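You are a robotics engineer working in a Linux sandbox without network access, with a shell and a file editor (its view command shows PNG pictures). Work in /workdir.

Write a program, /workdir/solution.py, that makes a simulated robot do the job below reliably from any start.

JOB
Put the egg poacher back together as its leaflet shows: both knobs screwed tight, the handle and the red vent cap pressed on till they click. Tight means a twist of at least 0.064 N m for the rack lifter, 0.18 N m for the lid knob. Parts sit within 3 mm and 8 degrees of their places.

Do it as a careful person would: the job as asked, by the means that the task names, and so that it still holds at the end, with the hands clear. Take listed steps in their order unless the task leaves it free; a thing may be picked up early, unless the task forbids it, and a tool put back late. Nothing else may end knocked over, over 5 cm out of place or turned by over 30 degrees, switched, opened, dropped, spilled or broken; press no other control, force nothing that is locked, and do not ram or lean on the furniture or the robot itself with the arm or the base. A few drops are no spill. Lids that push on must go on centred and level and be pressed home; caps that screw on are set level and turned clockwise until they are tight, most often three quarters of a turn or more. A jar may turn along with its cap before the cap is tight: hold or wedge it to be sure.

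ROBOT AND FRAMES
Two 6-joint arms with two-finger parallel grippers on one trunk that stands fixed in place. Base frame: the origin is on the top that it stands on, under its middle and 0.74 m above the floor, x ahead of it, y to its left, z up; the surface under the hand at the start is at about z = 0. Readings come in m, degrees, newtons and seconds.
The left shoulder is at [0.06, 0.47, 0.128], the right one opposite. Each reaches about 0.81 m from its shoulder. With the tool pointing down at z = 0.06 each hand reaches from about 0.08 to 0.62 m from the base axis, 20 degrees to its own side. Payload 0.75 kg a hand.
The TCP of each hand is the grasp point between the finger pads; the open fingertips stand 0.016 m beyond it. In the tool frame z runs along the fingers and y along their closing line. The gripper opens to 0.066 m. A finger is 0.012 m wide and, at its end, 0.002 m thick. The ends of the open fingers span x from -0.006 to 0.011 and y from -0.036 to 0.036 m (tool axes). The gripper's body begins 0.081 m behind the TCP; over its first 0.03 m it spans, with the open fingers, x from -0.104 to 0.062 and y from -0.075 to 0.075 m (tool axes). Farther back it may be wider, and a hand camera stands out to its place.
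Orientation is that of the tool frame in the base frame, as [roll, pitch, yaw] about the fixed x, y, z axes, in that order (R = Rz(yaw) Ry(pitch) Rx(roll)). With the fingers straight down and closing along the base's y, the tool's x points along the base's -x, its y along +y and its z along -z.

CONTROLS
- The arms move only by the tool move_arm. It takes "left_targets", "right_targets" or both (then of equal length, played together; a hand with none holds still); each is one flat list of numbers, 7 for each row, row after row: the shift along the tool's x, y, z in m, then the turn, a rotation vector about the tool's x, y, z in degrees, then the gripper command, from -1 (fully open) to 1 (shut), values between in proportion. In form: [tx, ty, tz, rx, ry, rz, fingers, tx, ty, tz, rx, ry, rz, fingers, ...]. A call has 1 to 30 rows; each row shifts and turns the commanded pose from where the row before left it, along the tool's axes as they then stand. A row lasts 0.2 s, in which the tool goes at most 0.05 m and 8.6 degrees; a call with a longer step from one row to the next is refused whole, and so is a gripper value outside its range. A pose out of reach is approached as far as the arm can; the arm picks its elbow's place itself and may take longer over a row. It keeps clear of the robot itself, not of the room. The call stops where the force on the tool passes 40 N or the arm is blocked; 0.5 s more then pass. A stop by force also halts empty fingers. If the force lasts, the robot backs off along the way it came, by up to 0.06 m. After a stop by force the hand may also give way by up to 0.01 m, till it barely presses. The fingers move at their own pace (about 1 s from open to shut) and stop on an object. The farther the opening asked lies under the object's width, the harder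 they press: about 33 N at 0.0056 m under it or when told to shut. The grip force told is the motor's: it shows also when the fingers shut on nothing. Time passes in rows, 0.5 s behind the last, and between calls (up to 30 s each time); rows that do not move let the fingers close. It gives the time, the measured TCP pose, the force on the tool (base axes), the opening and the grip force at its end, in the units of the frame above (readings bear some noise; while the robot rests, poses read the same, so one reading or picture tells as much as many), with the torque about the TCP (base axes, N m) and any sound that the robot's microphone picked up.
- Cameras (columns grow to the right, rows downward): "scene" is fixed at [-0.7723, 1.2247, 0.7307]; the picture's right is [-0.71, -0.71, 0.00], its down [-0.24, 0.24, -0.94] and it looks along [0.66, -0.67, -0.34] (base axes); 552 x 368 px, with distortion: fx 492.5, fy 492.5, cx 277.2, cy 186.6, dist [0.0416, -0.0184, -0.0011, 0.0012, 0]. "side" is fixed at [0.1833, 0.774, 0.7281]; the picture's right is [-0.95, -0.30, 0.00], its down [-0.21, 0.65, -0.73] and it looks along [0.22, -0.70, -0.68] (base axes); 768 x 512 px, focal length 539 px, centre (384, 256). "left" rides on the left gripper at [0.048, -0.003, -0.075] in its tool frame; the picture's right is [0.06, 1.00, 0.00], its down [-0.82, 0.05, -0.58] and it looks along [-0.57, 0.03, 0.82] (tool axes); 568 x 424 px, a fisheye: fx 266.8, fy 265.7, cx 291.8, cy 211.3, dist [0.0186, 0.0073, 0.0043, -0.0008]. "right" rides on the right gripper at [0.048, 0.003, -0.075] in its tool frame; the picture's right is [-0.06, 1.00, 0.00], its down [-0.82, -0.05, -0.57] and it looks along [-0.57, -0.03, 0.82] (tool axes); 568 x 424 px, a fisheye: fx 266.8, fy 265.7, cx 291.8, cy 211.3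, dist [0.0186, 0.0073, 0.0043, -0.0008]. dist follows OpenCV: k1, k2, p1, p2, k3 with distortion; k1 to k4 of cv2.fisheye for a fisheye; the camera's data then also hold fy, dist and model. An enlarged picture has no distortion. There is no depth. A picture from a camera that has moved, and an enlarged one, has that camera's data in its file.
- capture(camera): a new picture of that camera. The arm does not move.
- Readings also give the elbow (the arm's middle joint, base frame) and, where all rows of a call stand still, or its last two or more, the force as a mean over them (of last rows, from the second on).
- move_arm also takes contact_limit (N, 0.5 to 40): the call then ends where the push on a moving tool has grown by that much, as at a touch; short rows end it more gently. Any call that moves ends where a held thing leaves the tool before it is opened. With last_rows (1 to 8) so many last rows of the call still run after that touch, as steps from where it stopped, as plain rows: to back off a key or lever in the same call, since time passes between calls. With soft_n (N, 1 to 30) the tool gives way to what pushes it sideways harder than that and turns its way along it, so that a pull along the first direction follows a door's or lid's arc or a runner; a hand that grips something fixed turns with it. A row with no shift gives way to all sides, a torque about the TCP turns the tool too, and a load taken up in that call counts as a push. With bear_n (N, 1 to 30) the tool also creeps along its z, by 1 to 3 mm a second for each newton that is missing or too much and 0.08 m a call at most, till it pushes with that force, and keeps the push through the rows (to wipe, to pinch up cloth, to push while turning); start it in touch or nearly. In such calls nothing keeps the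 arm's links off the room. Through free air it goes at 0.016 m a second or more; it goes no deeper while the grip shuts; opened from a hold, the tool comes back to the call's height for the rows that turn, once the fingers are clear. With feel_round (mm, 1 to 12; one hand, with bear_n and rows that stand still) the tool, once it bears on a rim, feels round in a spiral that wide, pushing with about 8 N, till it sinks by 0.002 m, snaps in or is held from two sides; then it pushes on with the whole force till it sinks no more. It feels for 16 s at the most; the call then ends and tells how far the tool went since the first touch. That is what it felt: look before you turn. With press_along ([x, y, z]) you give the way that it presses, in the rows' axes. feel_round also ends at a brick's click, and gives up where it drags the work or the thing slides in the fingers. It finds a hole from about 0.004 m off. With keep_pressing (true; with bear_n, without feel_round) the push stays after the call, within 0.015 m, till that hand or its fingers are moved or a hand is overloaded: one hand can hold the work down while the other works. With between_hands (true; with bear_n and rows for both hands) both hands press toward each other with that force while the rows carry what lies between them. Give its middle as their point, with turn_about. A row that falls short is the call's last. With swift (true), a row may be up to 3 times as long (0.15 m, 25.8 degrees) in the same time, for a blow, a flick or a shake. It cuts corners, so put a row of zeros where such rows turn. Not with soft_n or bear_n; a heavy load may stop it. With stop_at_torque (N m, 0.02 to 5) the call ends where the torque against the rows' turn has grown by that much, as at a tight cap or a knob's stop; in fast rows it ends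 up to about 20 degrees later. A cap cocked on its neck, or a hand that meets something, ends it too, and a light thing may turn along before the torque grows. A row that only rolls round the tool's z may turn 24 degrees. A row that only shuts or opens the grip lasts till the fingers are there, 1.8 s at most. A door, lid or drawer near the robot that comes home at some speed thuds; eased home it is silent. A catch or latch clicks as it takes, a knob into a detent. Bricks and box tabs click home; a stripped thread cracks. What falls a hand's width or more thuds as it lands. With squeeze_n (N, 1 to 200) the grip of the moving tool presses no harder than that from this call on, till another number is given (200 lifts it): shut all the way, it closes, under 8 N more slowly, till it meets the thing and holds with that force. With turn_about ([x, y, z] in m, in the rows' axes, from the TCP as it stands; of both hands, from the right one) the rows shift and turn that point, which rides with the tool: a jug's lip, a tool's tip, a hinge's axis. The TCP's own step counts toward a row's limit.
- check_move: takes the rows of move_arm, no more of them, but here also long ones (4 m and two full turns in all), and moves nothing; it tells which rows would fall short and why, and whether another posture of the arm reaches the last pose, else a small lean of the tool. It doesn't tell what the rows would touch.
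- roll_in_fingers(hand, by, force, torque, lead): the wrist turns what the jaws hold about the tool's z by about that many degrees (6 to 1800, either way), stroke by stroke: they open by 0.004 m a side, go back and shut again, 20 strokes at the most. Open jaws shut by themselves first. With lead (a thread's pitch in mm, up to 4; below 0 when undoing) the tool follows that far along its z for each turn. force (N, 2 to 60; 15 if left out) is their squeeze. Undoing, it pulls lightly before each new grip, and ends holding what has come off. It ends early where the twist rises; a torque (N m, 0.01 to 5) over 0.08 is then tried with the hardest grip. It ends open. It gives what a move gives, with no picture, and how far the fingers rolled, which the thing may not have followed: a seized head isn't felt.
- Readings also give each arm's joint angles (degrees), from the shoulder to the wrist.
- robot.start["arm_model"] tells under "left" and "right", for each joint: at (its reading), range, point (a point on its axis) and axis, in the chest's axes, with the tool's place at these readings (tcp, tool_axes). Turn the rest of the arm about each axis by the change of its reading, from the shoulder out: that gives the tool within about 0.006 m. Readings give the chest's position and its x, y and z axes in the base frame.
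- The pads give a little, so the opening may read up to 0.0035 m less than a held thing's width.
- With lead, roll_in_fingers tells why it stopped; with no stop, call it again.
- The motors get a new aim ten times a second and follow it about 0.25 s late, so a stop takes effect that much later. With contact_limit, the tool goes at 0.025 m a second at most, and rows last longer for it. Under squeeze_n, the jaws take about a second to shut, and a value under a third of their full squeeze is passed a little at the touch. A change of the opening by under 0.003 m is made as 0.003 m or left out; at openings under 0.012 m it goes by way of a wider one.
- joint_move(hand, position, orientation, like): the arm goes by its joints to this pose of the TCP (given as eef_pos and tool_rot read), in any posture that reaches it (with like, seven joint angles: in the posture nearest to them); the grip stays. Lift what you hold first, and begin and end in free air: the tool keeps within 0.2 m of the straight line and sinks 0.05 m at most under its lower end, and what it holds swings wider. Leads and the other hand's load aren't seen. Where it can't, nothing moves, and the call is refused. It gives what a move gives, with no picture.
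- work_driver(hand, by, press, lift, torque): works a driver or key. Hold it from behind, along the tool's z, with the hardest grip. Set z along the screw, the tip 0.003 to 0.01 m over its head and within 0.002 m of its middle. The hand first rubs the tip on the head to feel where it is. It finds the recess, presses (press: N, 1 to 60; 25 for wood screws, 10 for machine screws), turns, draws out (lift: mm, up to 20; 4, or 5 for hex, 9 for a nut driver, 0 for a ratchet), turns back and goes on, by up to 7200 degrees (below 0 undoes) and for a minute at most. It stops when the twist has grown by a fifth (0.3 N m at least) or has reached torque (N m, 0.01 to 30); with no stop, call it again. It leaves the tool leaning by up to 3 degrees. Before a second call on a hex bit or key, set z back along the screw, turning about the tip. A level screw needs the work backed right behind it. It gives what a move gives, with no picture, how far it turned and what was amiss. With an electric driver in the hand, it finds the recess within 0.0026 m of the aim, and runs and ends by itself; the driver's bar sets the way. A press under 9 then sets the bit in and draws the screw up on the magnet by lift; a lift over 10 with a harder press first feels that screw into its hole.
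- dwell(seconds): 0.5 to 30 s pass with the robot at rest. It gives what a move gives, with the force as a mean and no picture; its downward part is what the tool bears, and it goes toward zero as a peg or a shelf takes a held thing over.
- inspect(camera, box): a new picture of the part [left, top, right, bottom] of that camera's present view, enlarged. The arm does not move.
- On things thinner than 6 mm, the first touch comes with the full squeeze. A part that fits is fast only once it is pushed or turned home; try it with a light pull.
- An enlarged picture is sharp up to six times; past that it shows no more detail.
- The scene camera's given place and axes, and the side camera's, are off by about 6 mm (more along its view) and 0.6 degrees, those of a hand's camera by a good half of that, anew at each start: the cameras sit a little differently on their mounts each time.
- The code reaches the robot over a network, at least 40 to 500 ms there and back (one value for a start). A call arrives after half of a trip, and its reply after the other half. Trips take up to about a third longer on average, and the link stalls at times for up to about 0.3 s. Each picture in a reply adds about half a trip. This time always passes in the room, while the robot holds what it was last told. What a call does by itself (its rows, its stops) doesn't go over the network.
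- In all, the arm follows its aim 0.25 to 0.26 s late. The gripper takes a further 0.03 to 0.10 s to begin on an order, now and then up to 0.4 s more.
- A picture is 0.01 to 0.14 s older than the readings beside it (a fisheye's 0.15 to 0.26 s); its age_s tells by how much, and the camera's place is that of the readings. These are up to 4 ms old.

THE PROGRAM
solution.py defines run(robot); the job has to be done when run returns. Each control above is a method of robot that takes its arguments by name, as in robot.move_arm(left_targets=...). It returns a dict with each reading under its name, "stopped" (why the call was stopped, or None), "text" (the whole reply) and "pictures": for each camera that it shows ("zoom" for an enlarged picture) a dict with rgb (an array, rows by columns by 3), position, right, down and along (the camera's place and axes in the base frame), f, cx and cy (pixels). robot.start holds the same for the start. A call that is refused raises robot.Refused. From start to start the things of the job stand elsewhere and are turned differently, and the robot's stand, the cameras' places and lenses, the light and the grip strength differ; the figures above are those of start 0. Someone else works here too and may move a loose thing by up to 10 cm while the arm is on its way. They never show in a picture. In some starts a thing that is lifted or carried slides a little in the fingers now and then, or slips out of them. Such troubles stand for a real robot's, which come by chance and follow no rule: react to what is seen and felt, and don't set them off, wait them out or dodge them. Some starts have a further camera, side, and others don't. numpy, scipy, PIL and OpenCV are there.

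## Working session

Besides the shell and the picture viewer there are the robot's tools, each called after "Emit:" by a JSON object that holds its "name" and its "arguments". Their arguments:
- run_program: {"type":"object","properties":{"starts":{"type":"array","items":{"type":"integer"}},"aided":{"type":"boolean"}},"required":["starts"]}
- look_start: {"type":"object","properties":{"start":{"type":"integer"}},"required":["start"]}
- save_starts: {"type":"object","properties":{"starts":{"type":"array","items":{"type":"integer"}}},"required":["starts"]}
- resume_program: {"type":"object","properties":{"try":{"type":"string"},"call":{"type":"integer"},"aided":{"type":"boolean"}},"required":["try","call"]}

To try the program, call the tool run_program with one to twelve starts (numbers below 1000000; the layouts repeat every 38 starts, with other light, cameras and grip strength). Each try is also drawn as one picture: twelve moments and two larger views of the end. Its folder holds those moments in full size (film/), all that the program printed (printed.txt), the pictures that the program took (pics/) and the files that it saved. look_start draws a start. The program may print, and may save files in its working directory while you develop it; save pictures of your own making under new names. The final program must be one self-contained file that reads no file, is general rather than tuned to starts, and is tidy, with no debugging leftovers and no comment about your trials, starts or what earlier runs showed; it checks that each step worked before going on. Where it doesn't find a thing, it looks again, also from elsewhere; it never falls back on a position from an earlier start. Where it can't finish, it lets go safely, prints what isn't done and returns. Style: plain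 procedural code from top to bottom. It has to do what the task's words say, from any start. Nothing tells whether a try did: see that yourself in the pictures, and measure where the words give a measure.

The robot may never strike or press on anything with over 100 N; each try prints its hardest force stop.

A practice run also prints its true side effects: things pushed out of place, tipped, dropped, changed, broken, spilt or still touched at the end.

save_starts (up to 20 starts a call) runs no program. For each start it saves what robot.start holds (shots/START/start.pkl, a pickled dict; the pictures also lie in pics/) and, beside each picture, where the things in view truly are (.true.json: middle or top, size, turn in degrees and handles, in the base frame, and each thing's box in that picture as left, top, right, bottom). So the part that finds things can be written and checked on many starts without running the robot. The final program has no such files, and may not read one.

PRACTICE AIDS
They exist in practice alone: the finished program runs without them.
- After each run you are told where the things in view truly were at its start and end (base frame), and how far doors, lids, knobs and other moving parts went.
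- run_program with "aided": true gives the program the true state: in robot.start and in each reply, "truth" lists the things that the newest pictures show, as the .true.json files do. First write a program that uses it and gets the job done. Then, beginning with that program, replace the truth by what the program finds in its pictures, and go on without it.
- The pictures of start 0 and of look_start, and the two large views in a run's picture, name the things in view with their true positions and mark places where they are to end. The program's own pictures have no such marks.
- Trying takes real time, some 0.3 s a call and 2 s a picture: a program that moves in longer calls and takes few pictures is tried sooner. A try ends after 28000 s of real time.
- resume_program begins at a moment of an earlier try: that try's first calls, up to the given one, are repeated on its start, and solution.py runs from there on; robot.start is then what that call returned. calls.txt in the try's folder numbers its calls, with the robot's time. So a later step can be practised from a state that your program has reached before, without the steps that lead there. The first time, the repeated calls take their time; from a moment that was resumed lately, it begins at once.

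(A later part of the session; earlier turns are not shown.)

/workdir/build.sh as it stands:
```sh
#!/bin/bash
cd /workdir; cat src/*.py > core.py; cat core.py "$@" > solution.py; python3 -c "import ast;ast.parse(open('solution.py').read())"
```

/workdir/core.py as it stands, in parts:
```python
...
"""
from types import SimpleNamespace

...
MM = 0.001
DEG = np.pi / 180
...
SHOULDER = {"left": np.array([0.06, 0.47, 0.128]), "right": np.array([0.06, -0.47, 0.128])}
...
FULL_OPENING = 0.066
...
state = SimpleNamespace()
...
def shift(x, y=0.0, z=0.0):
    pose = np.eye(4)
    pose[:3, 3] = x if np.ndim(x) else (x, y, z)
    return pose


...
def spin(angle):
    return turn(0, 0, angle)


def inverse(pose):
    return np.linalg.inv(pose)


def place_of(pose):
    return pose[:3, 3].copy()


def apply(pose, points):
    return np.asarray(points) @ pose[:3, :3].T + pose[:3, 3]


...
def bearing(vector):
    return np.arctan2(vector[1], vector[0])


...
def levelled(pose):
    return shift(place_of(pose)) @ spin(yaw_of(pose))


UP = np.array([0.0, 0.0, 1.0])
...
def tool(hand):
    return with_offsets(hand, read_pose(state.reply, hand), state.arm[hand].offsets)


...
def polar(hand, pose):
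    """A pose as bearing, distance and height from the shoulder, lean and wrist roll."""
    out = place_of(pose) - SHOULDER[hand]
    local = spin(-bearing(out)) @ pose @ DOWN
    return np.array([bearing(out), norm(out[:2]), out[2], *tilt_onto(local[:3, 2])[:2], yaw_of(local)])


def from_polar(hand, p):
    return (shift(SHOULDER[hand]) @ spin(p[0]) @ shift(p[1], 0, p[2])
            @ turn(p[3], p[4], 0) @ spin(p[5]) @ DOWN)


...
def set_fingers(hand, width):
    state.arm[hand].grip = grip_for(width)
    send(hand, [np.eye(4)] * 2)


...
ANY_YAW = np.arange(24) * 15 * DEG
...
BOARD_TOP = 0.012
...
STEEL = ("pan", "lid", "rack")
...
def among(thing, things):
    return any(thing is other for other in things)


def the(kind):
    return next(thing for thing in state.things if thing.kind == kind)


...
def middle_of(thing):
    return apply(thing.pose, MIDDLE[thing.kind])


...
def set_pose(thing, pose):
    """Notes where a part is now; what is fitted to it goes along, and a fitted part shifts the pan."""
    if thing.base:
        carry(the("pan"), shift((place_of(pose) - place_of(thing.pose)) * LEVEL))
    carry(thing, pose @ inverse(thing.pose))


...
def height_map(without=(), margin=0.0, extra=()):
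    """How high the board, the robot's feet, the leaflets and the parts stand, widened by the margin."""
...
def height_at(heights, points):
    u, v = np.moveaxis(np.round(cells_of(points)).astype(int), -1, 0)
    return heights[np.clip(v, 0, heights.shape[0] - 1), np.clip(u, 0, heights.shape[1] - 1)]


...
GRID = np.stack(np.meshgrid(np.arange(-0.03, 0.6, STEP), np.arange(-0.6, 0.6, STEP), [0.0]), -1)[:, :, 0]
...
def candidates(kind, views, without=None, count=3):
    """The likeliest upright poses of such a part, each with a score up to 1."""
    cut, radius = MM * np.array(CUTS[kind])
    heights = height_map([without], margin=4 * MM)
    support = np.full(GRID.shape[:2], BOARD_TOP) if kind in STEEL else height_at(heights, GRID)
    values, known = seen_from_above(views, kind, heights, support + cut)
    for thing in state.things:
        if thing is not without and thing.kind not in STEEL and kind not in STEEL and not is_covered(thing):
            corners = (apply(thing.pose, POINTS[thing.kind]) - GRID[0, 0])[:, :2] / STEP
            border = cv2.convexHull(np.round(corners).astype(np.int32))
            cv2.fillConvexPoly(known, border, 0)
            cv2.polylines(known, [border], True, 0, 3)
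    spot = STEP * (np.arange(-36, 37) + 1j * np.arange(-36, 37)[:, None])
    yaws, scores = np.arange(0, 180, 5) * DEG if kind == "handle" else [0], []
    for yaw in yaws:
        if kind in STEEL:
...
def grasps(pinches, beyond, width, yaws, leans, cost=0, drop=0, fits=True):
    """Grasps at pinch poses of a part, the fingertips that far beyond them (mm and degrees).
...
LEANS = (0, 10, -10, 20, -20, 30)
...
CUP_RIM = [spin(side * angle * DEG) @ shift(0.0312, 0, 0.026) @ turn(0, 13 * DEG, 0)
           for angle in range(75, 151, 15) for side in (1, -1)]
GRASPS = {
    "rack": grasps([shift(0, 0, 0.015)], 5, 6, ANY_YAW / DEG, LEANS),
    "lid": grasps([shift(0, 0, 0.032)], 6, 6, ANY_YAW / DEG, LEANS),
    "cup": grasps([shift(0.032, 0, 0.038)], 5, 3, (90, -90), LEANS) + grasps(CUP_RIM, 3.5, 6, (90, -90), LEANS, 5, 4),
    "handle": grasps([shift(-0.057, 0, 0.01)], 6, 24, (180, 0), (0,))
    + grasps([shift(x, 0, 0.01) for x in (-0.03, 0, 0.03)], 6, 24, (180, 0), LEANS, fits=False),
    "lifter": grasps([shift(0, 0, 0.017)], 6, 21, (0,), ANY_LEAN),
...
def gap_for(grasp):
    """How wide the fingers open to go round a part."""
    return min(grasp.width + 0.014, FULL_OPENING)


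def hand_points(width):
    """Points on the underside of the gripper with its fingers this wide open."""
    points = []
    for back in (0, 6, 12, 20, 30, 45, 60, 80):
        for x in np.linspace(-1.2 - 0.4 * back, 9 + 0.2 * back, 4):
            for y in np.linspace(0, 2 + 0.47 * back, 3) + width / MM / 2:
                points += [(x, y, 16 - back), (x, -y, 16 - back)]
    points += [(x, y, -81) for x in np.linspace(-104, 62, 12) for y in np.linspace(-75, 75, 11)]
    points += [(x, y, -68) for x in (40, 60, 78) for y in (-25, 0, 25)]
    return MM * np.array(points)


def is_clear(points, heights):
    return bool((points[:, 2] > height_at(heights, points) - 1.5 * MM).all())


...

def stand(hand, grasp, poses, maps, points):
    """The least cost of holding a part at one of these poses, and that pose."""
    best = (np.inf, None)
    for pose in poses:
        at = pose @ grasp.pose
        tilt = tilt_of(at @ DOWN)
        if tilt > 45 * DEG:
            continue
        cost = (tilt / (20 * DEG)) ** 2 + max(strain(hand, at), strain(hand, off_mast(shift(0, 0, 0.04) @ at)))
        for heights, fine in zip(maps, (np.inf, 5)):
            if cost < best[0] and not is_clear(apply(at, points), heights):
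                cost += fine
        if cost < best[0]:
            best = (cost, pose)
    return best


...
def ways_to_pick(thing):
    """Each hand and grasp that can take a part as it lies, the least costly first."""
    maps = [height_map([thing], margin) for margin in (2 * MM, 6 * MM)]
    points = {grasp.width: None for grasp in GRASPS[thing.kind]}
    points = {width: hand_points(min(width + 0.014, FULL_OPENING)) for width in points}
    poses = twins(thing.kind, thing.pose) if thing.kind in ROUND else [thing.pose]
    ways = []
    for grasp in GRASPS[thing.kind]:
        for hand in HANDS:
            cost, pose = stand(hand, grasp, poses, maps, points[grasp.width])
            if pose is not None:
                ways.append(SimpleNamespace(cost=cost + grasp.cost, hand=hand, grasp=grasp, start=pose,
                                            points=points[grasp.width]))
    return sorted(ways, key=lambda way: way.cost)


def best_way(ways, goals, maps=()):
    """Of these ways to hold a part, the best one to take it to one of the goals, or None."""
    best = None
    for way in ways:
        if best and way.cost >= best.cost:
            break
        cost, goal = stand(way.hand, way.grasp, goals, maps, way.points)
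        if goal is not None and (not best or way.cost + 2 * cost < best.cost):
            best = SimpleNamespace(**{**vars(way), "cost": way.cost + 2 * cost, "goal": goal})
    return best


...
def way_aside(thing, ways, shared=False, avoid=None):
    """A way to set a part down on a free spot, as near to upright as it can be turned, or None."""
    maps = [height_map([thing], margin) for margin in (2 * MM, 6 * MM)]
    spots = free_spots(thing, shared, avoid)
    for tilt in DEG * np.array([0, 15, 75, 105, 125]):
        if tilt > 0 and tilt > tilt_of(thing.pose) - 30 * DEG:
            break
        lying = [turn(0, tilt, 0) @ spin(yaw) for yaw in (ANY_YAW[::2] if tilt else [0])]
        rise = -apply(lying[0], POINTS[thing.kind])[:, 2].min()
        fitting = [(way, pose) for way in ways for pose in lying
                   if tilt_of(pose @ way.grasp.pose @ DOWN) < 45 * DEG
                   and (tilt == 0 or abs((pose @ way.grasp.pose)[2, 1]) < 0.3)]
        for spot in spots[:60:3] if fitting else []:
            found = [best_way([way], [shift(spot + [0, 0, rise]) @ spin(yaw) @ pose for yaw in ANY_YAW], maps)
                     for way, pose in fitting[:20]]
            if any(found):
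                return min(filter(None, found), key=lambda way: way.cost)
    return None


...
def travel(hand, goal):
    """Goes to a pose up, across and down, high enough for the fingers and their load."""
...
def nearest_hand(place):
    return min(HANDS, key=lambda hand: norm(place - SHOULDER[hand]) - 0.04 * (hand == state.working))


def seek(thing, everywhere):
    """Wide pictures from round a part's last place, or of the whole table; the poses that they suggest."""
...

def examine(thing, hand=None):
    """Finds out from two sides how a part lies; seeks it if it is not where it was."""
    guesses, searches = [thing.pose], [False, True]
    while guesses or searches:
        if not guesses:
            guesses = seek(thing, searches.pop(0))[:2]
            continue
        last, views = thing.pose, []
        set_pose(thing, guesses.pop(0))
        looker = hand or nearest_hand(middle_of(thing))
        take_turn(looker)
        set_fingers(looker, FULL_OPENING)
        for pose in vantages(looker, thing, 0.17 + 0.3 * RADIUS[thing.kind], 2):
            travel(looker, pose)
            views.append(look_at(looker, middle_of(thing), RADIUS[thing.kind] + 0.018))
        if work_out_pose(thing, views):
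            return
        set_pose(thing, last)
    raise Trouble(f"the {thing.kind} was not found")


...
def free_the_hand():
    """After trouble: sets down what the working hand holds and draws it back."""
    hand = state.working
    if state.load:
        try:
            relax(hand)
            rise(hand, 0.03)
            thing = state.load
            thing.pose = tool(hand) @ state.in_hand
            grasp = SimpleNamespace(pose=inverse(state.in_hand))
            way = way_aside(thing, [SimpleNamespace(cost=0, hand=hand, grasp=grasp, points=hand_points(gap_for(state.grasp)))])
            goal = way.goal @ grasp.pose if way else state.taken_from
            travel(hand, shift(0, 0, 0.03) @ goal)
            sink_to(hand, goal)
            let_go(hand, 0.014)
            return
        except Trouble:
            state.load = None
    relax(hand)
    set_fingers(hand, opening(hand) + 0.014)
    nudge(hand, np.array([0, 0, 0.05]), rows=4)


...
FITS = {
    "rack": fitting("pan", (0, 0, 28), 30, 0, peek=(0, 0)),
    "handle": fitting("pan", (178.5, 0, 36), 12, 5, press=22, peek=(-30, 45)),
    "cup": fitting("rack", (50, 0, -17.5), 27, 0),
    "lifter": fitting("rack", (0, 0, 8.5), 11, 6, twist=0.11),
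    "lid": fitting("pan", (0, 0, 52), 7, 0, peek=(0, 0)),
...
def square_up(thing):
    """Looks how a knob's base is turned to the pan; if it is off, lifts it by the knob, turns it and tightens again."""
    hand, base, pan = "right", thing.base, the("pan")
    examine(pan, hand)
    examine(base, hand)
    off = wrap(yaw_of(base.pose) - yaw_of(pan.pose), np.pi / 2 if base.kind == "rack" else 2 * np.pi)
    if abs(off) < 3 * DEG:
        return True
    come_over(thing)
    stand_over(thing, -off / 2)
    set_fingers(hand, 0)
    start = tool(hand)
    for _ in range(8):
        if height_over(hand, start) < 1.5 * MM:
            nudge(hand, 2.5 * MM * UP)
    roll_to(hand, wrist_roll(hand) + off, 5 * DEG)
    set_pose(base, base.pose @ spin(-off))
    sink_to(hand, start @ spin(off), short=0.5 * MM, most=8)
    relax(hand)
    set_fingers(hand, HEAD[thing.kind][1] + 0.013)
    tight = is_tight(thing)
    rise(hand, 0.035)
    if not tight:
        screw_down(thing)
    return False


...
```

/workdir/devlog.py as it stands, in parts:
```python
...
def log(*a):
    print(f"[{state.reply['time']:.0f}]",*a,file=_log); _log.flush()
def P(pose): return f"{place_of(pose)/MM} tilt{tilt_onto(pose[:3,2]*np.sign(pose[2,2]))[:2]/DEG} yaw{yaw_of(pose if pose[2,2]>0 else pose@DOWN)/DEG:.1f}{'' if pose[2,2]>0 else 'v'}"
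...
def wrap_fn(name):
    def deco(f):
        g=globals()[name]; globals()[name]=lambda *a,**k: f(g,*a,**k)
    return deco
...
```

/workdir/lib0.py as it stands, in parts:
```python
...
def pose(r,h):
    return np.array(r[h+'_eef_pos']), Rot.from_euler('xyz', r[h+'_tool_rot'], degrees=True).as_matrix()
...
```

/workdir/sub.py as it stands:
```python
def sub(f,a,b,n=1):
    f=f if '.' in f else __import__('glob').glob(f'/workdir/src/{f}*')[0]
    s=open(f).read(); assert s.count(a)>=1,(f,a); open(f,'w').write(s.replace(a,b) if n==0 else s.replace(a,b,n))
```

```bash
cd /workdir && ./py - <<'EOF'
from sub import sub
sub('25','''    """Notes where a part is now; what is fitted to it goes along, and a fitted part shifts the pan."""
    if thing.base:
''','''    """Notes where a part is now; what is fitted to it goes along, and a part in or on the pan shifts the pan."""
    if thing.base and thing.kind != "handle":
''')
sub('70','''    hand, base, pan = "right", thing.base, the("pan")
    examine(pan, hand)
    examine(base, hand)
''','''    hand, base, pan = "right", thing.base, the("pan")
    examine(base, hand)
    examine(the("handle"), hand)
    pan.pose = shift(place_of(pan.pose)) @ spin(bearing(place_of(the("handle").pose) - place_of(base.pose)))
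''')
sub('45','''    heights = height_map([without], margin=4 * MM)
    support = np.full(GRID.shape[:2], BOARD_TOP) if kind in STEEL else height_at(heights, GRID)
''','''    heights = height_map([without], margin=4 * MM)
    support = np.full(GRID.shape[:2], BOARD_TOP) if kind in STEEL else height_at(heights, GRID)
    if without and without.base:
        support[:], heights[:] = without.pose[2, 3], 0
''')
sub('60','''def examine(thing, hand=None):
    """Finds out from two sides how a part lies; seeks it if it is not where it was."""
    guesses, searches = [thing.pose], [False, True]
    while guesses or searches:
        if not guesses:
            guesses = seek(thing, searches.pop(0))[:2]
            continue
        last, views = thing.pose, []
        set_pose(thing, guesses.pop(0))
        looker = hand or nearest_hand(middle_of(thing))
''','''def guesses_for(thing, hand):
    """Where a part may be: at its last place, where its base has taken it, near by, anywhere."""
    yield thing.pose
    if thing.base and the("lid").base is None:
        examine(thing.base, hand)
        yield thing.pose
    for everywhere in (False, True):
        yield from seek(thing, everywhere)[:2]


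def examine(thing, hand=None):
    """Finds out from two sides how a part lies; seeks it if it is not where it was."""
    for guess in guesses_for(thing, hand):
        last, views = thing.pose, []
        set_pose(thing, guess)
        looker = hand or nearest_hand(middle_of(thing))
''')
sub('50','''+ grasps(CUP_RIM, 3.5, 6, (90, -90), LEANS, 5, 4),
''','''+ grasps(CUP_RIM, 3.5, 6, (90, -90), LEANS, 5, 4)
    + grasps([shift(0, 0, 0.007)], 6, 49, ANY_YAW / DEG, range(120, 241, 10), 5, fits=False),
''')
sub('50','np.array([0, 15, 75, 105, 125])','np.array([0, 15, 75, 90, 105, 125])')
sub('50','''    points = {grasp.width: None for grasp in GRASPS[thing.kind]}
    points = {width: hand_points(min(width + 0.014, FULL_OPENING)) for width in points}
''','')
sub('50','''            cost, pose = stand(hand, grasp, poses, maps, points[grasp.width])
            if pose is not None:
                ways.append(SimpleNamespace(cost=cost + grasp.cost, hand=hand, grasp=grasp, start=pose,
                                            points=points[grasp.width]))
''','''            cost, pose = stand(hand, grasp, poses, maps)
            if pose is not None:
                ways.append(SimpleNamespace(cost=cost + grasp.cost, hand=hand, grasp=grasp, start=pose))
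''')
sub('50','def stand(hand, grasp, poses, maps, points):','def stand(hand, grasp, poses, maps):')
sub('50','not is_clear(apply(at, points), heights)','not is_clear(apply(at, hand_points(gap_for(grasp))), heights)')
sub('50','goals, maps, way.points)','goals, maps)')
sub('50','def hand_points(width):','@cache\ndef hand_points(width):')
sub('10','from types import','from functools import cache\nfrom types import')
sub('60','''            grasp = SimpleNamespace(pose=inverse(state.in_hand))
            way = way_aside(thing, [SimpleNamespace(cost=0, hand=hand, grasp=grasp, points=hand_points(gap_for(state.grasp)))])
''','''            grasp = SimpleNamespace(pose=inverse(state.in_hand), width=state.grasp.width)
            way = way_aside(thing, [SimpleNamespace(cost=0, hand=hand, grasp=grasp)])
''')
EOF
python3 --version
cat > tmp/drops.py <<'EOF'

# development only: open the fingers once on the way, for the kinds in DROP
DROP=dict(rack=1,handle=1,cup=4,lifter=1,lid=1,cap=1,guard=1,knob=1)
_rng=None; _dropped=[]
@wrap_fn('offer')
def _(g,hand,base,seat):
    global _rng
    thing=state.load
    if _rng is None: _rng=np.random.default_rng(int(abs(state.robot.start['left_eef_pos'][0])*1e5))
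    if DROP.get(thing.kind) and not among(thing,_dropped):
        _dropped.append(thing); DROP[thing.kind]-=1
        a=tool(hand); b=shift(0,0,FITS[thing.kind].entry+0.03)@levelled(base.pose)@seat@inverse(state.in_hand)
        t=_rng.uniform(0,FAR); p=polar(hand,a)+t*(polar(hand,b)-polar(hand,a)); p[2]=max(p[2],a[2,3]-SHOULDER[hand][2]+0.05)
        travel(hand,from_polar(hand,p)); log('DROP',thing.kind,f't={t:.2f}',P(tool(hand)@state.in_hand))
        state.load=None; set_fingers(hand,state.grasp.width+0.008); state.load=thing; set_fingers(hand,0)
    g(hand,base,seat)
@wrap_fn('persist')
def _(g,what,*a):
    try: g(what,*a)
    except Trouble as t:
        log('GAVE UP',t)
        if a[0] is fit_part:
            th=a[1]; th.base=the(FITS[th.kind].base); th.pose=th.base.pose@a[2][0]
            if th.kind in('rack','lid','lifter','knob'): raise
        else: raise
FAR=0.6
EOF
./build.sh devlog.py; echo ok
```

```text
Python 3.13.15
ok
```

Emit:
{"name": "run_program", "arguments": {"starts": [1,3,4,5,7,8,10,11,12,13], "aided": true}}

```text
start 1: the program ran to its end; ended at 1195 s after 1040 calls; force stops 0; side effects: none; picture: runs/033_start1/film.png
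truly, at the start (base frame, m): poacher pan middle [0.405, -0.001, 0.041], turned -90.0 degrees; poacher rack middle [0.319, -0.306, 0.022], turned 155.0 degrees; poaching cup middle [0.244, 0.38, 0.034], turned -38.0 degrees; poaching cup middle [0.207, 0.231, 0.034], turned 0.0 degrees; poaching cup middle [0.235, 0.111, 0.034], turned -65.0 degrees; poaching cup middle [0.235, 0.009, 0.034], turned -100.0 degrees; poacher lid middle [0.41, 0.25, 0.032], turned -90.0 degrees; finger guard middle [0.115, -0.064, 0.004], turned -30.0 degrees; rack lifter middle [0.253, -0.137, 0.024], turned 27.0 degrees; lid knob middle [0.49, -0.13, 0.027], turned -90.0 degrees; vent cap middle [0.374, 0.422, 0.02], turned -92.0 degrees; poacher handle middle [0.48, -0.26, 0.021], turned -90.0 degrees; poacher board middle [0.35, 0.015, 0.006], turned -90.0 degrees; egg poacher leaflet middle [0.644, 0.235, 0.133], turned -90.0 degrees; grease filter leaflet middle [0.644, -0.205, 0.133], turned -90.0 degrees
truly, at the end (base frame, m): poacher pan middle [0.371, -0.042, 0.041], turned -89.0 degrees; poacher rack middle [0.372, -0.024, 0.05], turned -179.0 degrees; poaching cup middle [0.335, 0.011, 0.047], turned 45.0 degrees; poaching cup middle [0.406, 0.013, 0.047], turned -40.0 degrees; poaching cup middle [0.337, -0.06, 0.047], turned 134.0 degrees; poaching cup middle [0.409, -0.06, 0.047], turned -136.0 degrees; poacher lid middle [0.371, -0.026, 0.084], turned -89.0 degrees; finger guard middle [0.371, -0.026, 0.09], turned -51.0 degrees; rack lifter middle [0.372, -0.024, 0.061], turned 17.0 degrees; lid knob middle [0.371, -0.026, 0.108], turned -106.0 degrees; vent cap middle [0.417, -0.025, 0.096], turned -134.0 degrees; poacher handle middle [0.374, -0.205, 0.057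], turned -89.0 degrees; egg poacher leaflet middle [0.644, 0.235, 0.133], turned -90.0 degrees; grease filter leaflet middle [0.644, -0.205, 0.133], turned -90.0 degrees; poacher board middle [0.35, 0.015, 0.006], turned -90.0 degrees
The egg poacher is put together.

start 3: the program ran to its end; ended at 1591 s after 1278 calls; force stops 0; side effects: none; picture: runs/033_start3/film.png
truly, at the start (base frame, m): poacher pan middle [0.405, -0.001, 0.041], turned -90.0 degrees; poacher rack middle [0.274, -0.328, 0.022], turned -91.0 degrees; poaching cup middle [0.259, 0.372, 0.034], turned -178.0 degrees; poaching cup middle [0.235, 0.213, 0.034], turned -125.0 degrees; poaching cup middle [0.122, 0.016, 0.022], turned -123.0 degrees; poaching cup middle [0.235, 0.009, 0.034], turned -100.0 degrees; poacher lid middle [0.41, 0.25, 0.032], turned -90.0 degrees; finger guard middle [0.106, -0.081, 0.004], turned 176.0 degrees; rack lifter middle [0.439, -0.192, 0.024], turned -114.0 degrees; lid knob middle [0.423, -0.301, 0.027], turned 85.0 degrees; vent cap middle [0.325, 0.464, 0.008], turned 29.0 degrees; poacher handle middle [0.477, -0.342, 0.021], turned 89.0 degrees; poacher board middle [0.35, 0.015, 0.006], turned -90.0 degrees; grease filter leaflet middle [0.644, -0.205, 0.133], turned -90.0 degrees; egg poacher leaflet middle [0.644, 0.235, 0.133], turned -90.0 degrees
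truly, at the end (base frame, m): poacher pan middle [0.379, -0.04, 0.041], turned -92.0 degrees; poacher rack middle [0.379, -0.022, 0.05], turned -1.0 degrees; poaching cup middle [0.343, 0.015, 0.047], turned 44.0 degrees; poaching cup middle [0.415, 0.012, 0.047], turned -46.0 degrees; poaching cup middle [0.415, -0.06, 0.047], turned -136.0 degrees; poaching cup middle [0.341, -0.058, 0.047], turned 133.0 degrees; poacher lid middle [0.38, -0.023, 0.084], turned -93.0 degrees; finger guard middle [0.141, -0.109, 0.004], turned 143.0 degrees; rack lifter middle [0.379, -0.022, 0.061], turned -102.0 degrees; lid knob middle [0.423, -0.301, 0.027], turned 85.0 degrees; vent cap middle [0.325, 0.464, 0.008], turned 29.0 degrees; poacher handle middle [0.372, -0.202, 0.057], turned -93.0 degrees; egg poacher leaflet middle [0.644, 0.235, 0.133], turned -90.0 degrees; grease filter leaflet middle [0.644, -0.205, 0.133], turned -90.0 degrees; poacher board middle [0.35, 0.015, 0.006], turned -90.0 degrees
Stopped: fitting the cap could not be done. Not done: the vent cap, the finger guard, the lid knob.

start 4: the program ran to its end; ended at 1447 s after 1132 calls; force stops 0; side effects: none; picture: runs/033_start4/film.png
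truly, at the start (base frame, m): poacher pan middle [0.405, -0.001, 0.041], turned -90.0 degrees; poacher rack middle [0.309, -0.299, 0.022], turned 37.0 degrees; poaching cup middle [0.251, 0.372, 0.034], turned 61.0 degrees; poaching cup middle [0.235, 0.213, 0.034], turned -125.0 degrees; poaching cup middle [0.117, 0.002, 0.022], turned -83.0 degrees; poaching cup middle [0.235, 0.009, 0.034], turned -100.0 degrees; poacher lid middle [0.41, 0.25, 0.032], turned -90.0 degrees; finger guard middle [0.205, -0.08, 0.016], turned -90.0 degrees; rack lifter middle [0.265, -0.11, 0.024], turned -90.0 degrees; lid knob middle [0.49, -0.13, 0.027], turned -90.0 degrees; vent cap middle [0.269, 0.441, 0.02], turned -176.0 degrees; poacher handle middle [0.48, -0.261, 0.021], turned -90.0 degrees; poacher board middle [0.35, 0.015, 0.006], turned -90.0 degrees; grease filter leaflet middle [0.644, -0.205, 0.133], turned -90.0 degrees; egg poacher leaflet middle [0.644, 0.235, 0.133], turned -90.0 degrees
truly, at the end (base frame, m): poacher pan middle [0.37, -0.035, 0.041], turned -90.0 degrees; poacher rack middle [0.37, -0.016, 0.05], turned 91.0 degrees; poaching cup middle [0.333, 0.019, 0.047], turned 47.0 degrees; poaching cup middle [0.405, 0.019, 0.047], turned -44.0 degrees; poaching cup middle [0.408, -0.053, 0.047], turned -133.0 degrees; poaching cup middle [0.333, -0.053, 0.047], turned 140.0 degrees; poacher lid middle [0.369, -0.018, 0.084], turned -91.0 degrees; finger guard middle [0.369, -0.017, 0.09], turned -99.0 degrees; rack lifter middle [0.37, -0.016, 0.061], turned -102.0 degrees; lid knob middle [0.369, -0.018, 0.108], turned -104.0 degrees; vent cap middle [0.415, -0.018, 0.096], turned 46.0 degrees; poacher handle middle [0.369, -0.197, 0.057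], turned -90.0 degrees; egg poacher leaflet middle [0.644, 0.235, 0.133], turned -90.0 degrees; grease filter leaflet middle [0.644, -0.205, 0.133], turned -90.0 degrees; poacher board middle [0.35, 0.015, 0.006], turned -90.0 degrees
fitting the cup: the fingers did not close on the cup
fitting the guard: the guard slipped out of the fingers
The egg poacher is put together.

start 5: the program ran to its end; ended at 1467 s after 1115 calls; force stops 0; side effects: none; picture: runs/033_start5/film.png
truly, at the start (base frame, m): poacher pan middle [0.405, -0.001, 0.041], turned -90.0 degrees; poacher rack middle [0.275, -0.25, 0.022], turned -90.0 degrees; poaching cup middle [0.214, 0.356, 0.034], turned 102.0 degrees; poaching cup middle [0.235, 0.213, 0.034], turned -125.0 degrees; poaching cup middle [0.235, 0.111, 0.034], turned -65.0 degrees; poaching cup middle [0.235, 0.009, 0.034], turned -100.0 degrees; poacher lid middle [0.41, 0.25, 0.032], turned -90.0 degrees; finger guard middle [0.118, 0.011, 0.004], turned 19.0 degrees; rack lifter middle [0.265, -0.11, 0.024], turned -90.0 degrees; lid knob middle [0.416, -0.296, 0.027], turned 112.0 degrees; vent cap middle [0.429, 0.373, 0.02], turned 33.0 degrees; poacher handle middle [0.495, -0.263, 0.021], turned 104.0 degrees; poacher board middle [0.35, 0.015, 0.006], turned -90.0 degrees; egg poacher leaflet middle [0.641, 0.272, 0.133], turned -89.0 degrees; grease filter leaflet middle [0.644, -0.205, 0.133], turned -90.0 degrees
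truly, at the end (base frame, m): poacher pan middle [0.367, -0.045, 0.041], turned -90.0 degrees; poacher rack middle [0.368, -0.027, 0.05], turned -90.0 degrees; poaching cup middle [0.332, 0.01, 0.047], turned 46.0 degrees; poaching cup middle [0.403, 0.009, 0.047], turned -43.0 degrees; poaching cup middle [0.334, -0.061, 0.047], turned 133.0 degrees; poaching cup middle [0.404, -0.061, 0.047], turned -138.0 degrees; poacher lid middle [0.368, -0.027, 0.084], turned -89.0 degrees; finger guard middle [0.367, -0.027, 0.09], turned -21.0 degrees; rack lifter middle [0.368, -0.027, 0.061], turned -87.0 degrees; lid knob middle [0.368, -0.027, 0.108], turned 145.0 degrees; vent cap middle [0.414, -0.026, 0.096], turned -11.0 degrees; poacher handle middle [0.369, -0.208, 0.057], turned -89.0 degrees; egg poacher leaflet middle [0.641, 0.272, 0.133], turned -89.0 degrees; grease filter leaflet middle [0.644, -0.205, 0.133], turned -90.0 degrees; poacher board middle [0.35, 0.015, 0.006], turned -90.0 degrees
fitting the rack: the fingers did not close on the rack
The egg poacher is put together.

start 7: the program ran to its end; ended at 1562 s after 1078 calls; force stops 0; side effects: none; picture: runs/033_start7/film.png
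truly, at the start (base frame, m): poacher pan middle [0.405, -0.001, 0.041], turned -90.0 degrees; poacher rack middle [0.275, -0.25, 0.022], turned -90.0 degrees; poaching cup middle [0.15, 0.346, 0.022], turned 11.0 degrees; poaching cup middle [0.235, 0.213, 0.034], turned -125.0 degrees; poaching cup middle [0.235, 0.111, 0.034], turned -65.0 degrees; poaching cup middle [0.122, -0.028, 0.022], turned -25.0 degrees; poacher lid middle [0.41, 0.25, 0.032], turned -90.0 degrees; finger guard middle [0.109, 0.148, 0.004], turned 57.0 degrees; rack lifter middle [0.416, -0.158, 0.024], turned -136.0 degrees; lid knob middle [0.49, -0.13, 0.027], turned -90.0 degrees; vent cap middle [0.271, 0.384, 0.02], turned -3.0 degrees; poacher handle middle [0.472, -0.25, 0.021], turned -44.0 degrees; poacher board middle [0.35, 0.015, 0.006], turned -90.0 degrees; grease filter leaflet middle [0.644, -0.205, 0.133], turned -90.0 degrees; egg poacher leaflet middle [0.644, 0.235, 0.133], turned -90.0 degrees
truly, at the end (base frame, m): poacher pan middle [0.365, -0.02, 0.041], turned -89.0 degrees; poacher rack middle [0.367, -0.003, 0.05], turned -92.0 degrees; poaching cup middle [0.331, 0.035, 0.047], turned 39.0 degrees; poaching cup middle [0.402, 0.032, 0.047], turned -48.0 degrees; poaching cup middle [0.328, -0.038, 0.047], turned 134.0 degrees; poaching cup middle [0.402, -0.04, 0.047], turned -137.0 degrees; poacher lid middle [0.366, -0.002, 0.084], turned -91.0 degrees; finger guard middle [0.366, -0.003, 0.09], turned 90.0 degrees; rack lifter middle [0.367, -0.003, 0.061], turned -122.0 degrees; lid knob middle [0.366, -0.002, 0.108], turned -122.0 degrees; vent cap middle [0.412, -0.003, 0.096], turned 43.0 degrees; poacher handle middle [0.367, -0.182, 0.057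], turned -90.0 degrees; egg poacher leaflet middle [0.644, 0.235, 0.133], turned -90.0 degrees; grease filter leaflet middle [0.644, -0.205, 0.133], turned -90.0 degrees; poacher board middle [0.35, 0.015, 0.006], turned -90.0 degrees
fitting the cup: the fingers did not close on the cup
The egg poacher is put together.

start 8: the program ran to its end; ended at 1114 s after 919 calls; force stops 0; side effects: none; picture: runs/033_start8/film.png
truly, at the start (base frame, m): poacher pan middle [0.405, -0.001, 0.041], turned -90.0 degrees; poacher rack middle [0.273, -0.283, 0.022], turned -115.0 degrees; poaching cup middle [0.143, 0.342, 0.022], turned -123.0 degrees; poaching cup middle [0.235, 0.213, 0.034], turned -125.0 degrees; poaching cup middle [0.235, 0.111, 0.034], turned -65.0 degrees; poaching cup middle [0.119, 0.088, 0.022], turned 37.0 degrees; poacher lid middle [0.41, 0.25, 0.032], turned -90.0 degrees; finger guard middle [0.093, -0.025, 0.004], turned -98.0 degrees; rack lifter middle [0.444, -0.325, 0.024], turned 1.0 degrees; lid knob middle [0.49, -0.13, 0.027], turned -90.0 degrees; vent cap middle [0.27, 0.386, 0.02], turned -165.0 degrees; poacher handle middle [0.48, -0.26, 0.021], turned -90.0 degrees; poacher board middle [0.35, 0.015, 0.006], turned -90.0 degrees; grease filter leaflet middle [0.644, -0.205, 0.133], turned -90.0 degrees; egg poacher leaflet middle [0.641, 0.249, 0.133], turned -90.0 degrees
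truly, at the end (base frame, m): poacher pan middle [0.373, -0.039, 0.041], turned -90.0 degrees; poacher rack middle [0.372, -0.021, 0.05], turned -90.0 degrees; poaching cup middle [0.143, 0.342, 0.022], turned -123.0 degrees; poaching cup middle [0.235, 0.213, 0.034], turned -125.0 degrees; poaching cup middle [0.235, 0.111, 0.034], turned -65.0 degrees; poaching cup middle [0.408, -0.058, 0.047], turned -131.0 degrees; poacher lid middle [0.41, 0.25, 0.032], turned -90.0 degrees; finger guard middle [0.093, -0.025, 0.004], turned -98.0 degrees; rack lifter middle [0.444, -0.325, 0.024], turned 1.0 degrees; lid knob middle [0.471, -0.168, 0.027], turned -70.0 degrees; vent cap middle [0.27, 0.386, 0.02], turned -165.0 degrees; poacher handle middle [0.371, -0.202, 0.057], turned -91.0 degrees; egg poacher leaflet middle [0.641, 0.249, 0.133], turned -90.0 degrees; grease filter leaflet middle [0.644, -0.205, 0.133], turned -90.0 degrees; poacher board middle [0.35, 0.015, 0.006], turned -90.0 degrees
fitting the cup: the cup does not sit right
Stopped: fitting the cup could not be done. Not done: the cups, the rack lifter, the lid, the vent cap, the finger guard, the lid knob.

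start 10: the program ran to its end; ended at 1441 s after 1045 calls; force stops 0; side effects: none; picture: runs/033_start10/film.png
truly, at the start (base frame, m): poacher pan middle [0.405, -0.001, 0.041], turned -90.0 degrees; poacher rack middle [0.275, -0.25, 0.022], turned -90.0 degrees; poaching cup middle [0.2, 0.324, 0.034], turned 54.0 degrees; poaching cup middle [0.235, 0.213, 0.034], turned -125.0 degrees; poaching cup middle [0.117, -0.051, 0.022], turned -159.0 degrees; poaching cup middle [0.235, 0.009, 0.034], turned -100.0 degrees; poacher lid middle [0.41, 0.25, 0.032], turned -90.0 degrees; finger guard middle [0.205, -0.08, 0.016], turned -90.0 degrees; rack lifter middle [0.265, -0.1, 0.024], turned -44.0 degrees; lid knob middle [0.423, -0.251, 0.027], turned 35.0 degrees; vent cap middle [0.305, 0.445, 0.02], turned -141.0 degrees; poacher handle middle [0.494, -0.285, 0.021], turned -91.0 degrees; poacher board middle [0.35, 0.015, 0.006], turned -90.0 degrees; grease filter leaflet middle [0.644, -0.205, 0.133], turned -90.0 degrees; egg poacher leaflet middle [0.644, 0.235, 0.133], turned -90.0 degrees
truly, at the end (base frame, m): poacher pan middle [0.379, -0.041, 0.041], turned -91.0 degrees; poacher rack middle [0.38, -0.024, 0.05], turned -94.0 degrees; poaching cup middle [0.346, 0.016, 0.047], turned 43.0 degrees; poaching cup middle [0.417, 0.009, 0.047], turned -49.0 degrees; poaching cup middle [0.414, -0.063, 0.047], turned -139.0 degrees; poaching cup middle [0.343, -0.058, 0.047], turned 133.0 degrees; poacher lid middle [0.381, -0.024, 0.084], turned -92.0 degrees; finger guard middle [0.38, -0.024, 0.09], turned -100.0 degrees; rack lifter middle [0.38, -0.024, 0.061], turned -59.0 degrees; lid knob middle [0.381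, -0.024, 0.108], turned 59.0 degrees; vent cap middle [0.426, -0.025, 0.096], turned -116.0 degrees; poacher handle middle [0.374, -0.203, 0.057], turned -92.0 degrees; egg poacher leaflet middle [0.644, 0.235, 0.133], turned -90.0 degrees; grease filter leaflet middle [0.644, -0.205, 0.133], turned -90.0 degrees; poacher board middle [0.35, 0.015, 0.006], turned -90.0 degrees
fitting the rack: the rack slipped out of the fingers
fitting the handle: the handle is no longer where it was
The egg poacher is put together.

start 11: the program ran to its end; ended at 1270 s after 1082 calls; force stops 0; side effects: none; picture: runs/033_start11/film.png
truly, at the start (base frame, m): poacher pan middle [0.404, 0.026, 0.041], turned -90.0 degrees; poacher rack middle [0.326, -0.283, 0.022], turned -179.0 degrees; poaching cup middle [0.206, 0.413, 0.034], turned 150.0 degrees; poaching cup middle [0.234, 0.239, 0.034], turned -125.0 degrees; poaching cup middle [0.113, 0.127, 0.022], turned 68.0 degrees; poaching cup middle [0.235, 0.035, 0.034], turned -100.0 degrees; poacher lid middle [0.409, 0.277, 0.032], turned -90.0 degrees; finger guard middle [0.205, -0.054, 0.016], turned -90.0 degrees; rack lifter middle [0.199, -0.142, 0.024], turned 109.0 degrees; lid knob middle [0.358, -0.147, 0.027], turned -137.0 degrees; vent cap middle [0.35, 0.45, 0.02], turned -69.0 degrees; poacher handle middle [0.48, -0.234, 0.021], turned -90.0 degrees; poacher board middle [0.349, 0.041, 0.006], turned -90.0 degrees; grease filter leaflet middle [0.644, -0.205, 0.133], turned -90.0 degrees; egg poacher leaflet middle [0.644, 0.235, 0.133], turned -90.0 degrees
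truly, at the end (base frame, m): poacher pan middle [0.363, -0.031, 0.041], turned -96.0 degrees; poacher rack middle [0.366, -0.014, 0.05], turned 174.0 degrees; poaching cup middle [0.334, 0.026, 0.047], turned 39.0 degrees; poaching cup middle [0.405, 0.018, 0.047], turned -51.0 degrees; poaching cup middle [0.325, -0.047, 0.047], turned 130.0 degrees; poaching cup middle [0.399, -0.054, 0.047], turned -142.0 degrees; poacher lid middle [0.364, -0.016, 0.084], turned -99.0 degrees; finger guard middle [0.365, -0.016, 0.09], turned -108.0 degrees; rack lifter middle [0.366, -0.014, 0.061], turned 101.0 degrees; lid knob middle [0.364, -0.016, 0.108], turned -145.0 degrees; vent cap middle [0.41, -0.023, 0.096], turned -122.0 degrees; poacher handle middle [0.346, -0.193, 0.057], turned -96.0 degrees; egg poacher leaflet middle [0.644, 0.235, 0.133], turned -90.0 degrees; grease filter leaflet middle [0.644, -0.205, 0.133], turned -90.0 degrees; poacher board middle [0.349, 0.042, 0.006], turned -90.0 degrees
The egg poacher is put together.

start 12: the program ran to its end; ended at 1606 s after 1061 calls; force stops 0; side effects: none; picture: runs/033_start12/film.png
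truly, at the start (base frame, m): poacher pan middle [0.405, -0.001, 0.041], turned -90.0 degrees; poacher rack middle [0.275, -0.25, 0.022], turned -90.0 degrees; poaching cup middle [0.234, 0.361, 0.034], turned 117.0 degrees; poaching cup middle [0.202, 0.233, 0.034], turned -15.0 degrees; poaching cup middle [0.235, 0.111, 0.034], turned -65.0 degrees; poaching cup middle [0.115, 0.109, 0.022], turned -154.0 degrees; poacher lid middle [0.41, 0.25, 0.032], turned -90.0 degrees; finger guard middle [0.205, -0.08, 0.016], turned -90.0 degrees; rack lifter middle [0.436, -0.291, 0.024], turned -175.0 degrees; lid knob middle [0.434, -0.159, 0.027], turned -133.0 degrees; vent cap middle [0.402, 0.385, 0.02], turned -56.0 degrees; poacher handle middle [0.503, -0.309, 0.021], turned -91.0 degrees; poacher board middle [0.35, 0.015, 0.006], turned -90.0 degrees; grease filter leaflet middle [0.644, -0.205, 0.133], turned -90.0 degrees; egg poacher leaflet middle [0.644, 0.235, 0.133], turned -90.0 degrees
truly, at the end (base frame, m): poacher pan middle [0.375, -0.04, 0.041], turned -95.0 degrees; poacher rack middle [0.376, -0.022, 0.05], turned -95.0 degrees; poaching cup middle [0.343, 0.016, 0.047], turned 40.0 degrees; poaching cup middle [0.415, 0.01, 0.047], turned -48.0 degrees; poaching cup middle [0.336, -0.056, 0.047], turned 131.0 degrees; poaching cup middle [0.41, -0.062, 0.047], turned -140.0 degrees; poacher lid middle [0.377, -0.022, 0.084], turned -96.0 degrees; finger guard middle [0.376, -0.023, 0.09], turned -101.0 degrees; rack lifter middle [0.376, -0.022, 0.061], turned -152.0 degrees; lid knob middle [0.377, -0.022, 0.108], turned -160.0 degrees; vent cap middle [0.422, -0.027, 0.096], turned -91.0 degrees; poacher handle middle [0.36, -0.202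, 0.058], turned -95.0 degrees; egg poacher leaflet middle [0.644, 0.235, 0.133], turned -90.0 degrees; grease filter leaflet middle [0.644, -0.205, 0.133], turned -90.0 degrees; poacher board middle [0.35, 0.015, 0.006], turned -90.0 degrees
fitting the cup: the cup is no longer where it was
The egg poacher is put together.

start 13: the program ran to its end; ended at 1523 s after 1084 calls; force stops 0; side effects: none; picture: runs/033_start13/film.png
truly, at the start (base frame, m): poacher pan middle [0.409, 0.028, 0.041], turned -90.0 degrees; poacher rack middle [0.272, -0.319, 0.022], turned -47.0 degrees; poaching cup middle [0.212, 0.351, 0.034], turned 127.0 degrees; poaching cup middle [0.239, 0.242, 0.034], turned -125.0 degrees; poaching cup middle [0.112, 0.164, 0.022], turned 133.0 degrees; poaching cup middle [0.128, 0.006, 0.022], turned 95.0 degrees; poacher lid middle [0.414, 0.279, 0.032], turned -90.0 degrees; finger guard middle [0.209, -0.051, 0.016], turned -90.0 degrees; rack lifter middle [0.443, -0.326, 0.024], turned -27.0 degrees; lid knob middle [0.494, -0.101, 0.027], turned -90.0 degrees; vent cap middle [0.297, 0.405, 0.02], turned 35.0 degrees; poacher handle middle [0.484, -0.232, 0.021], turned -90.0 degrees; poacher board middle [0.354, 0.044, 0.006], turned -90.0 degrees; grease filter leaflet middle [0.644, -0.205, 0.133], turned -90.0 degrees; egg poacher leaflet middle [0.644, 0.235, 0.133], turned -90.0 degrees
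truly, at the end (base frame, m): poacher pan middle [0.365, -0.033, 0.041], turned -91.0 degrees; poacher rack middle [0.364, -0.015, 0.05], turned -93.0 degrees; poaching cup middle [0.33, 0.023, 0.047], turned 43.0 degrees; poaching cup middle [0.401, 0.019, 0.047], turned -44.0 degrees; poaching cup middle [0.326, -0.049, 0.047], turned 131.0 degrees; poaching cup middle [0.399, -0.053, 0.047], turned -137.0 degrees; poacher lid middle [0.365, -0.015, 0.084], turned -91.0 degrees; finger guard middle [0.364, -0.016, 0.09], turned -112.0 degrees; rack lifter middle [0.364, -0.015, 0.061], turned 13.0 degrees; lid knob middle [0.365, -0.015, 0.108], turned -111.0 degrees; vent cap middle [0.411, -0.016, 0.096], turned -72.0 degrees; poacher handle middle [0.361, -0.195, 0.057], turned -91.0 degrees; egg poacher leaflet middle [0.644, 0.235, 0.133], turned -90.0 degrees; grease filter leaflet middle [0.644, -0.205, 0.133], turned -90.0 degrees; poacher board middle [0.354, 0.044, 0.006], turned -90.0 degrees
fitting the rack: the right arm was stopped: stopped in row 2 (right hand): the arm was blocked (upper arm on something outside); the commanded pose is now the measured one
The egg poacher is put together.
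```

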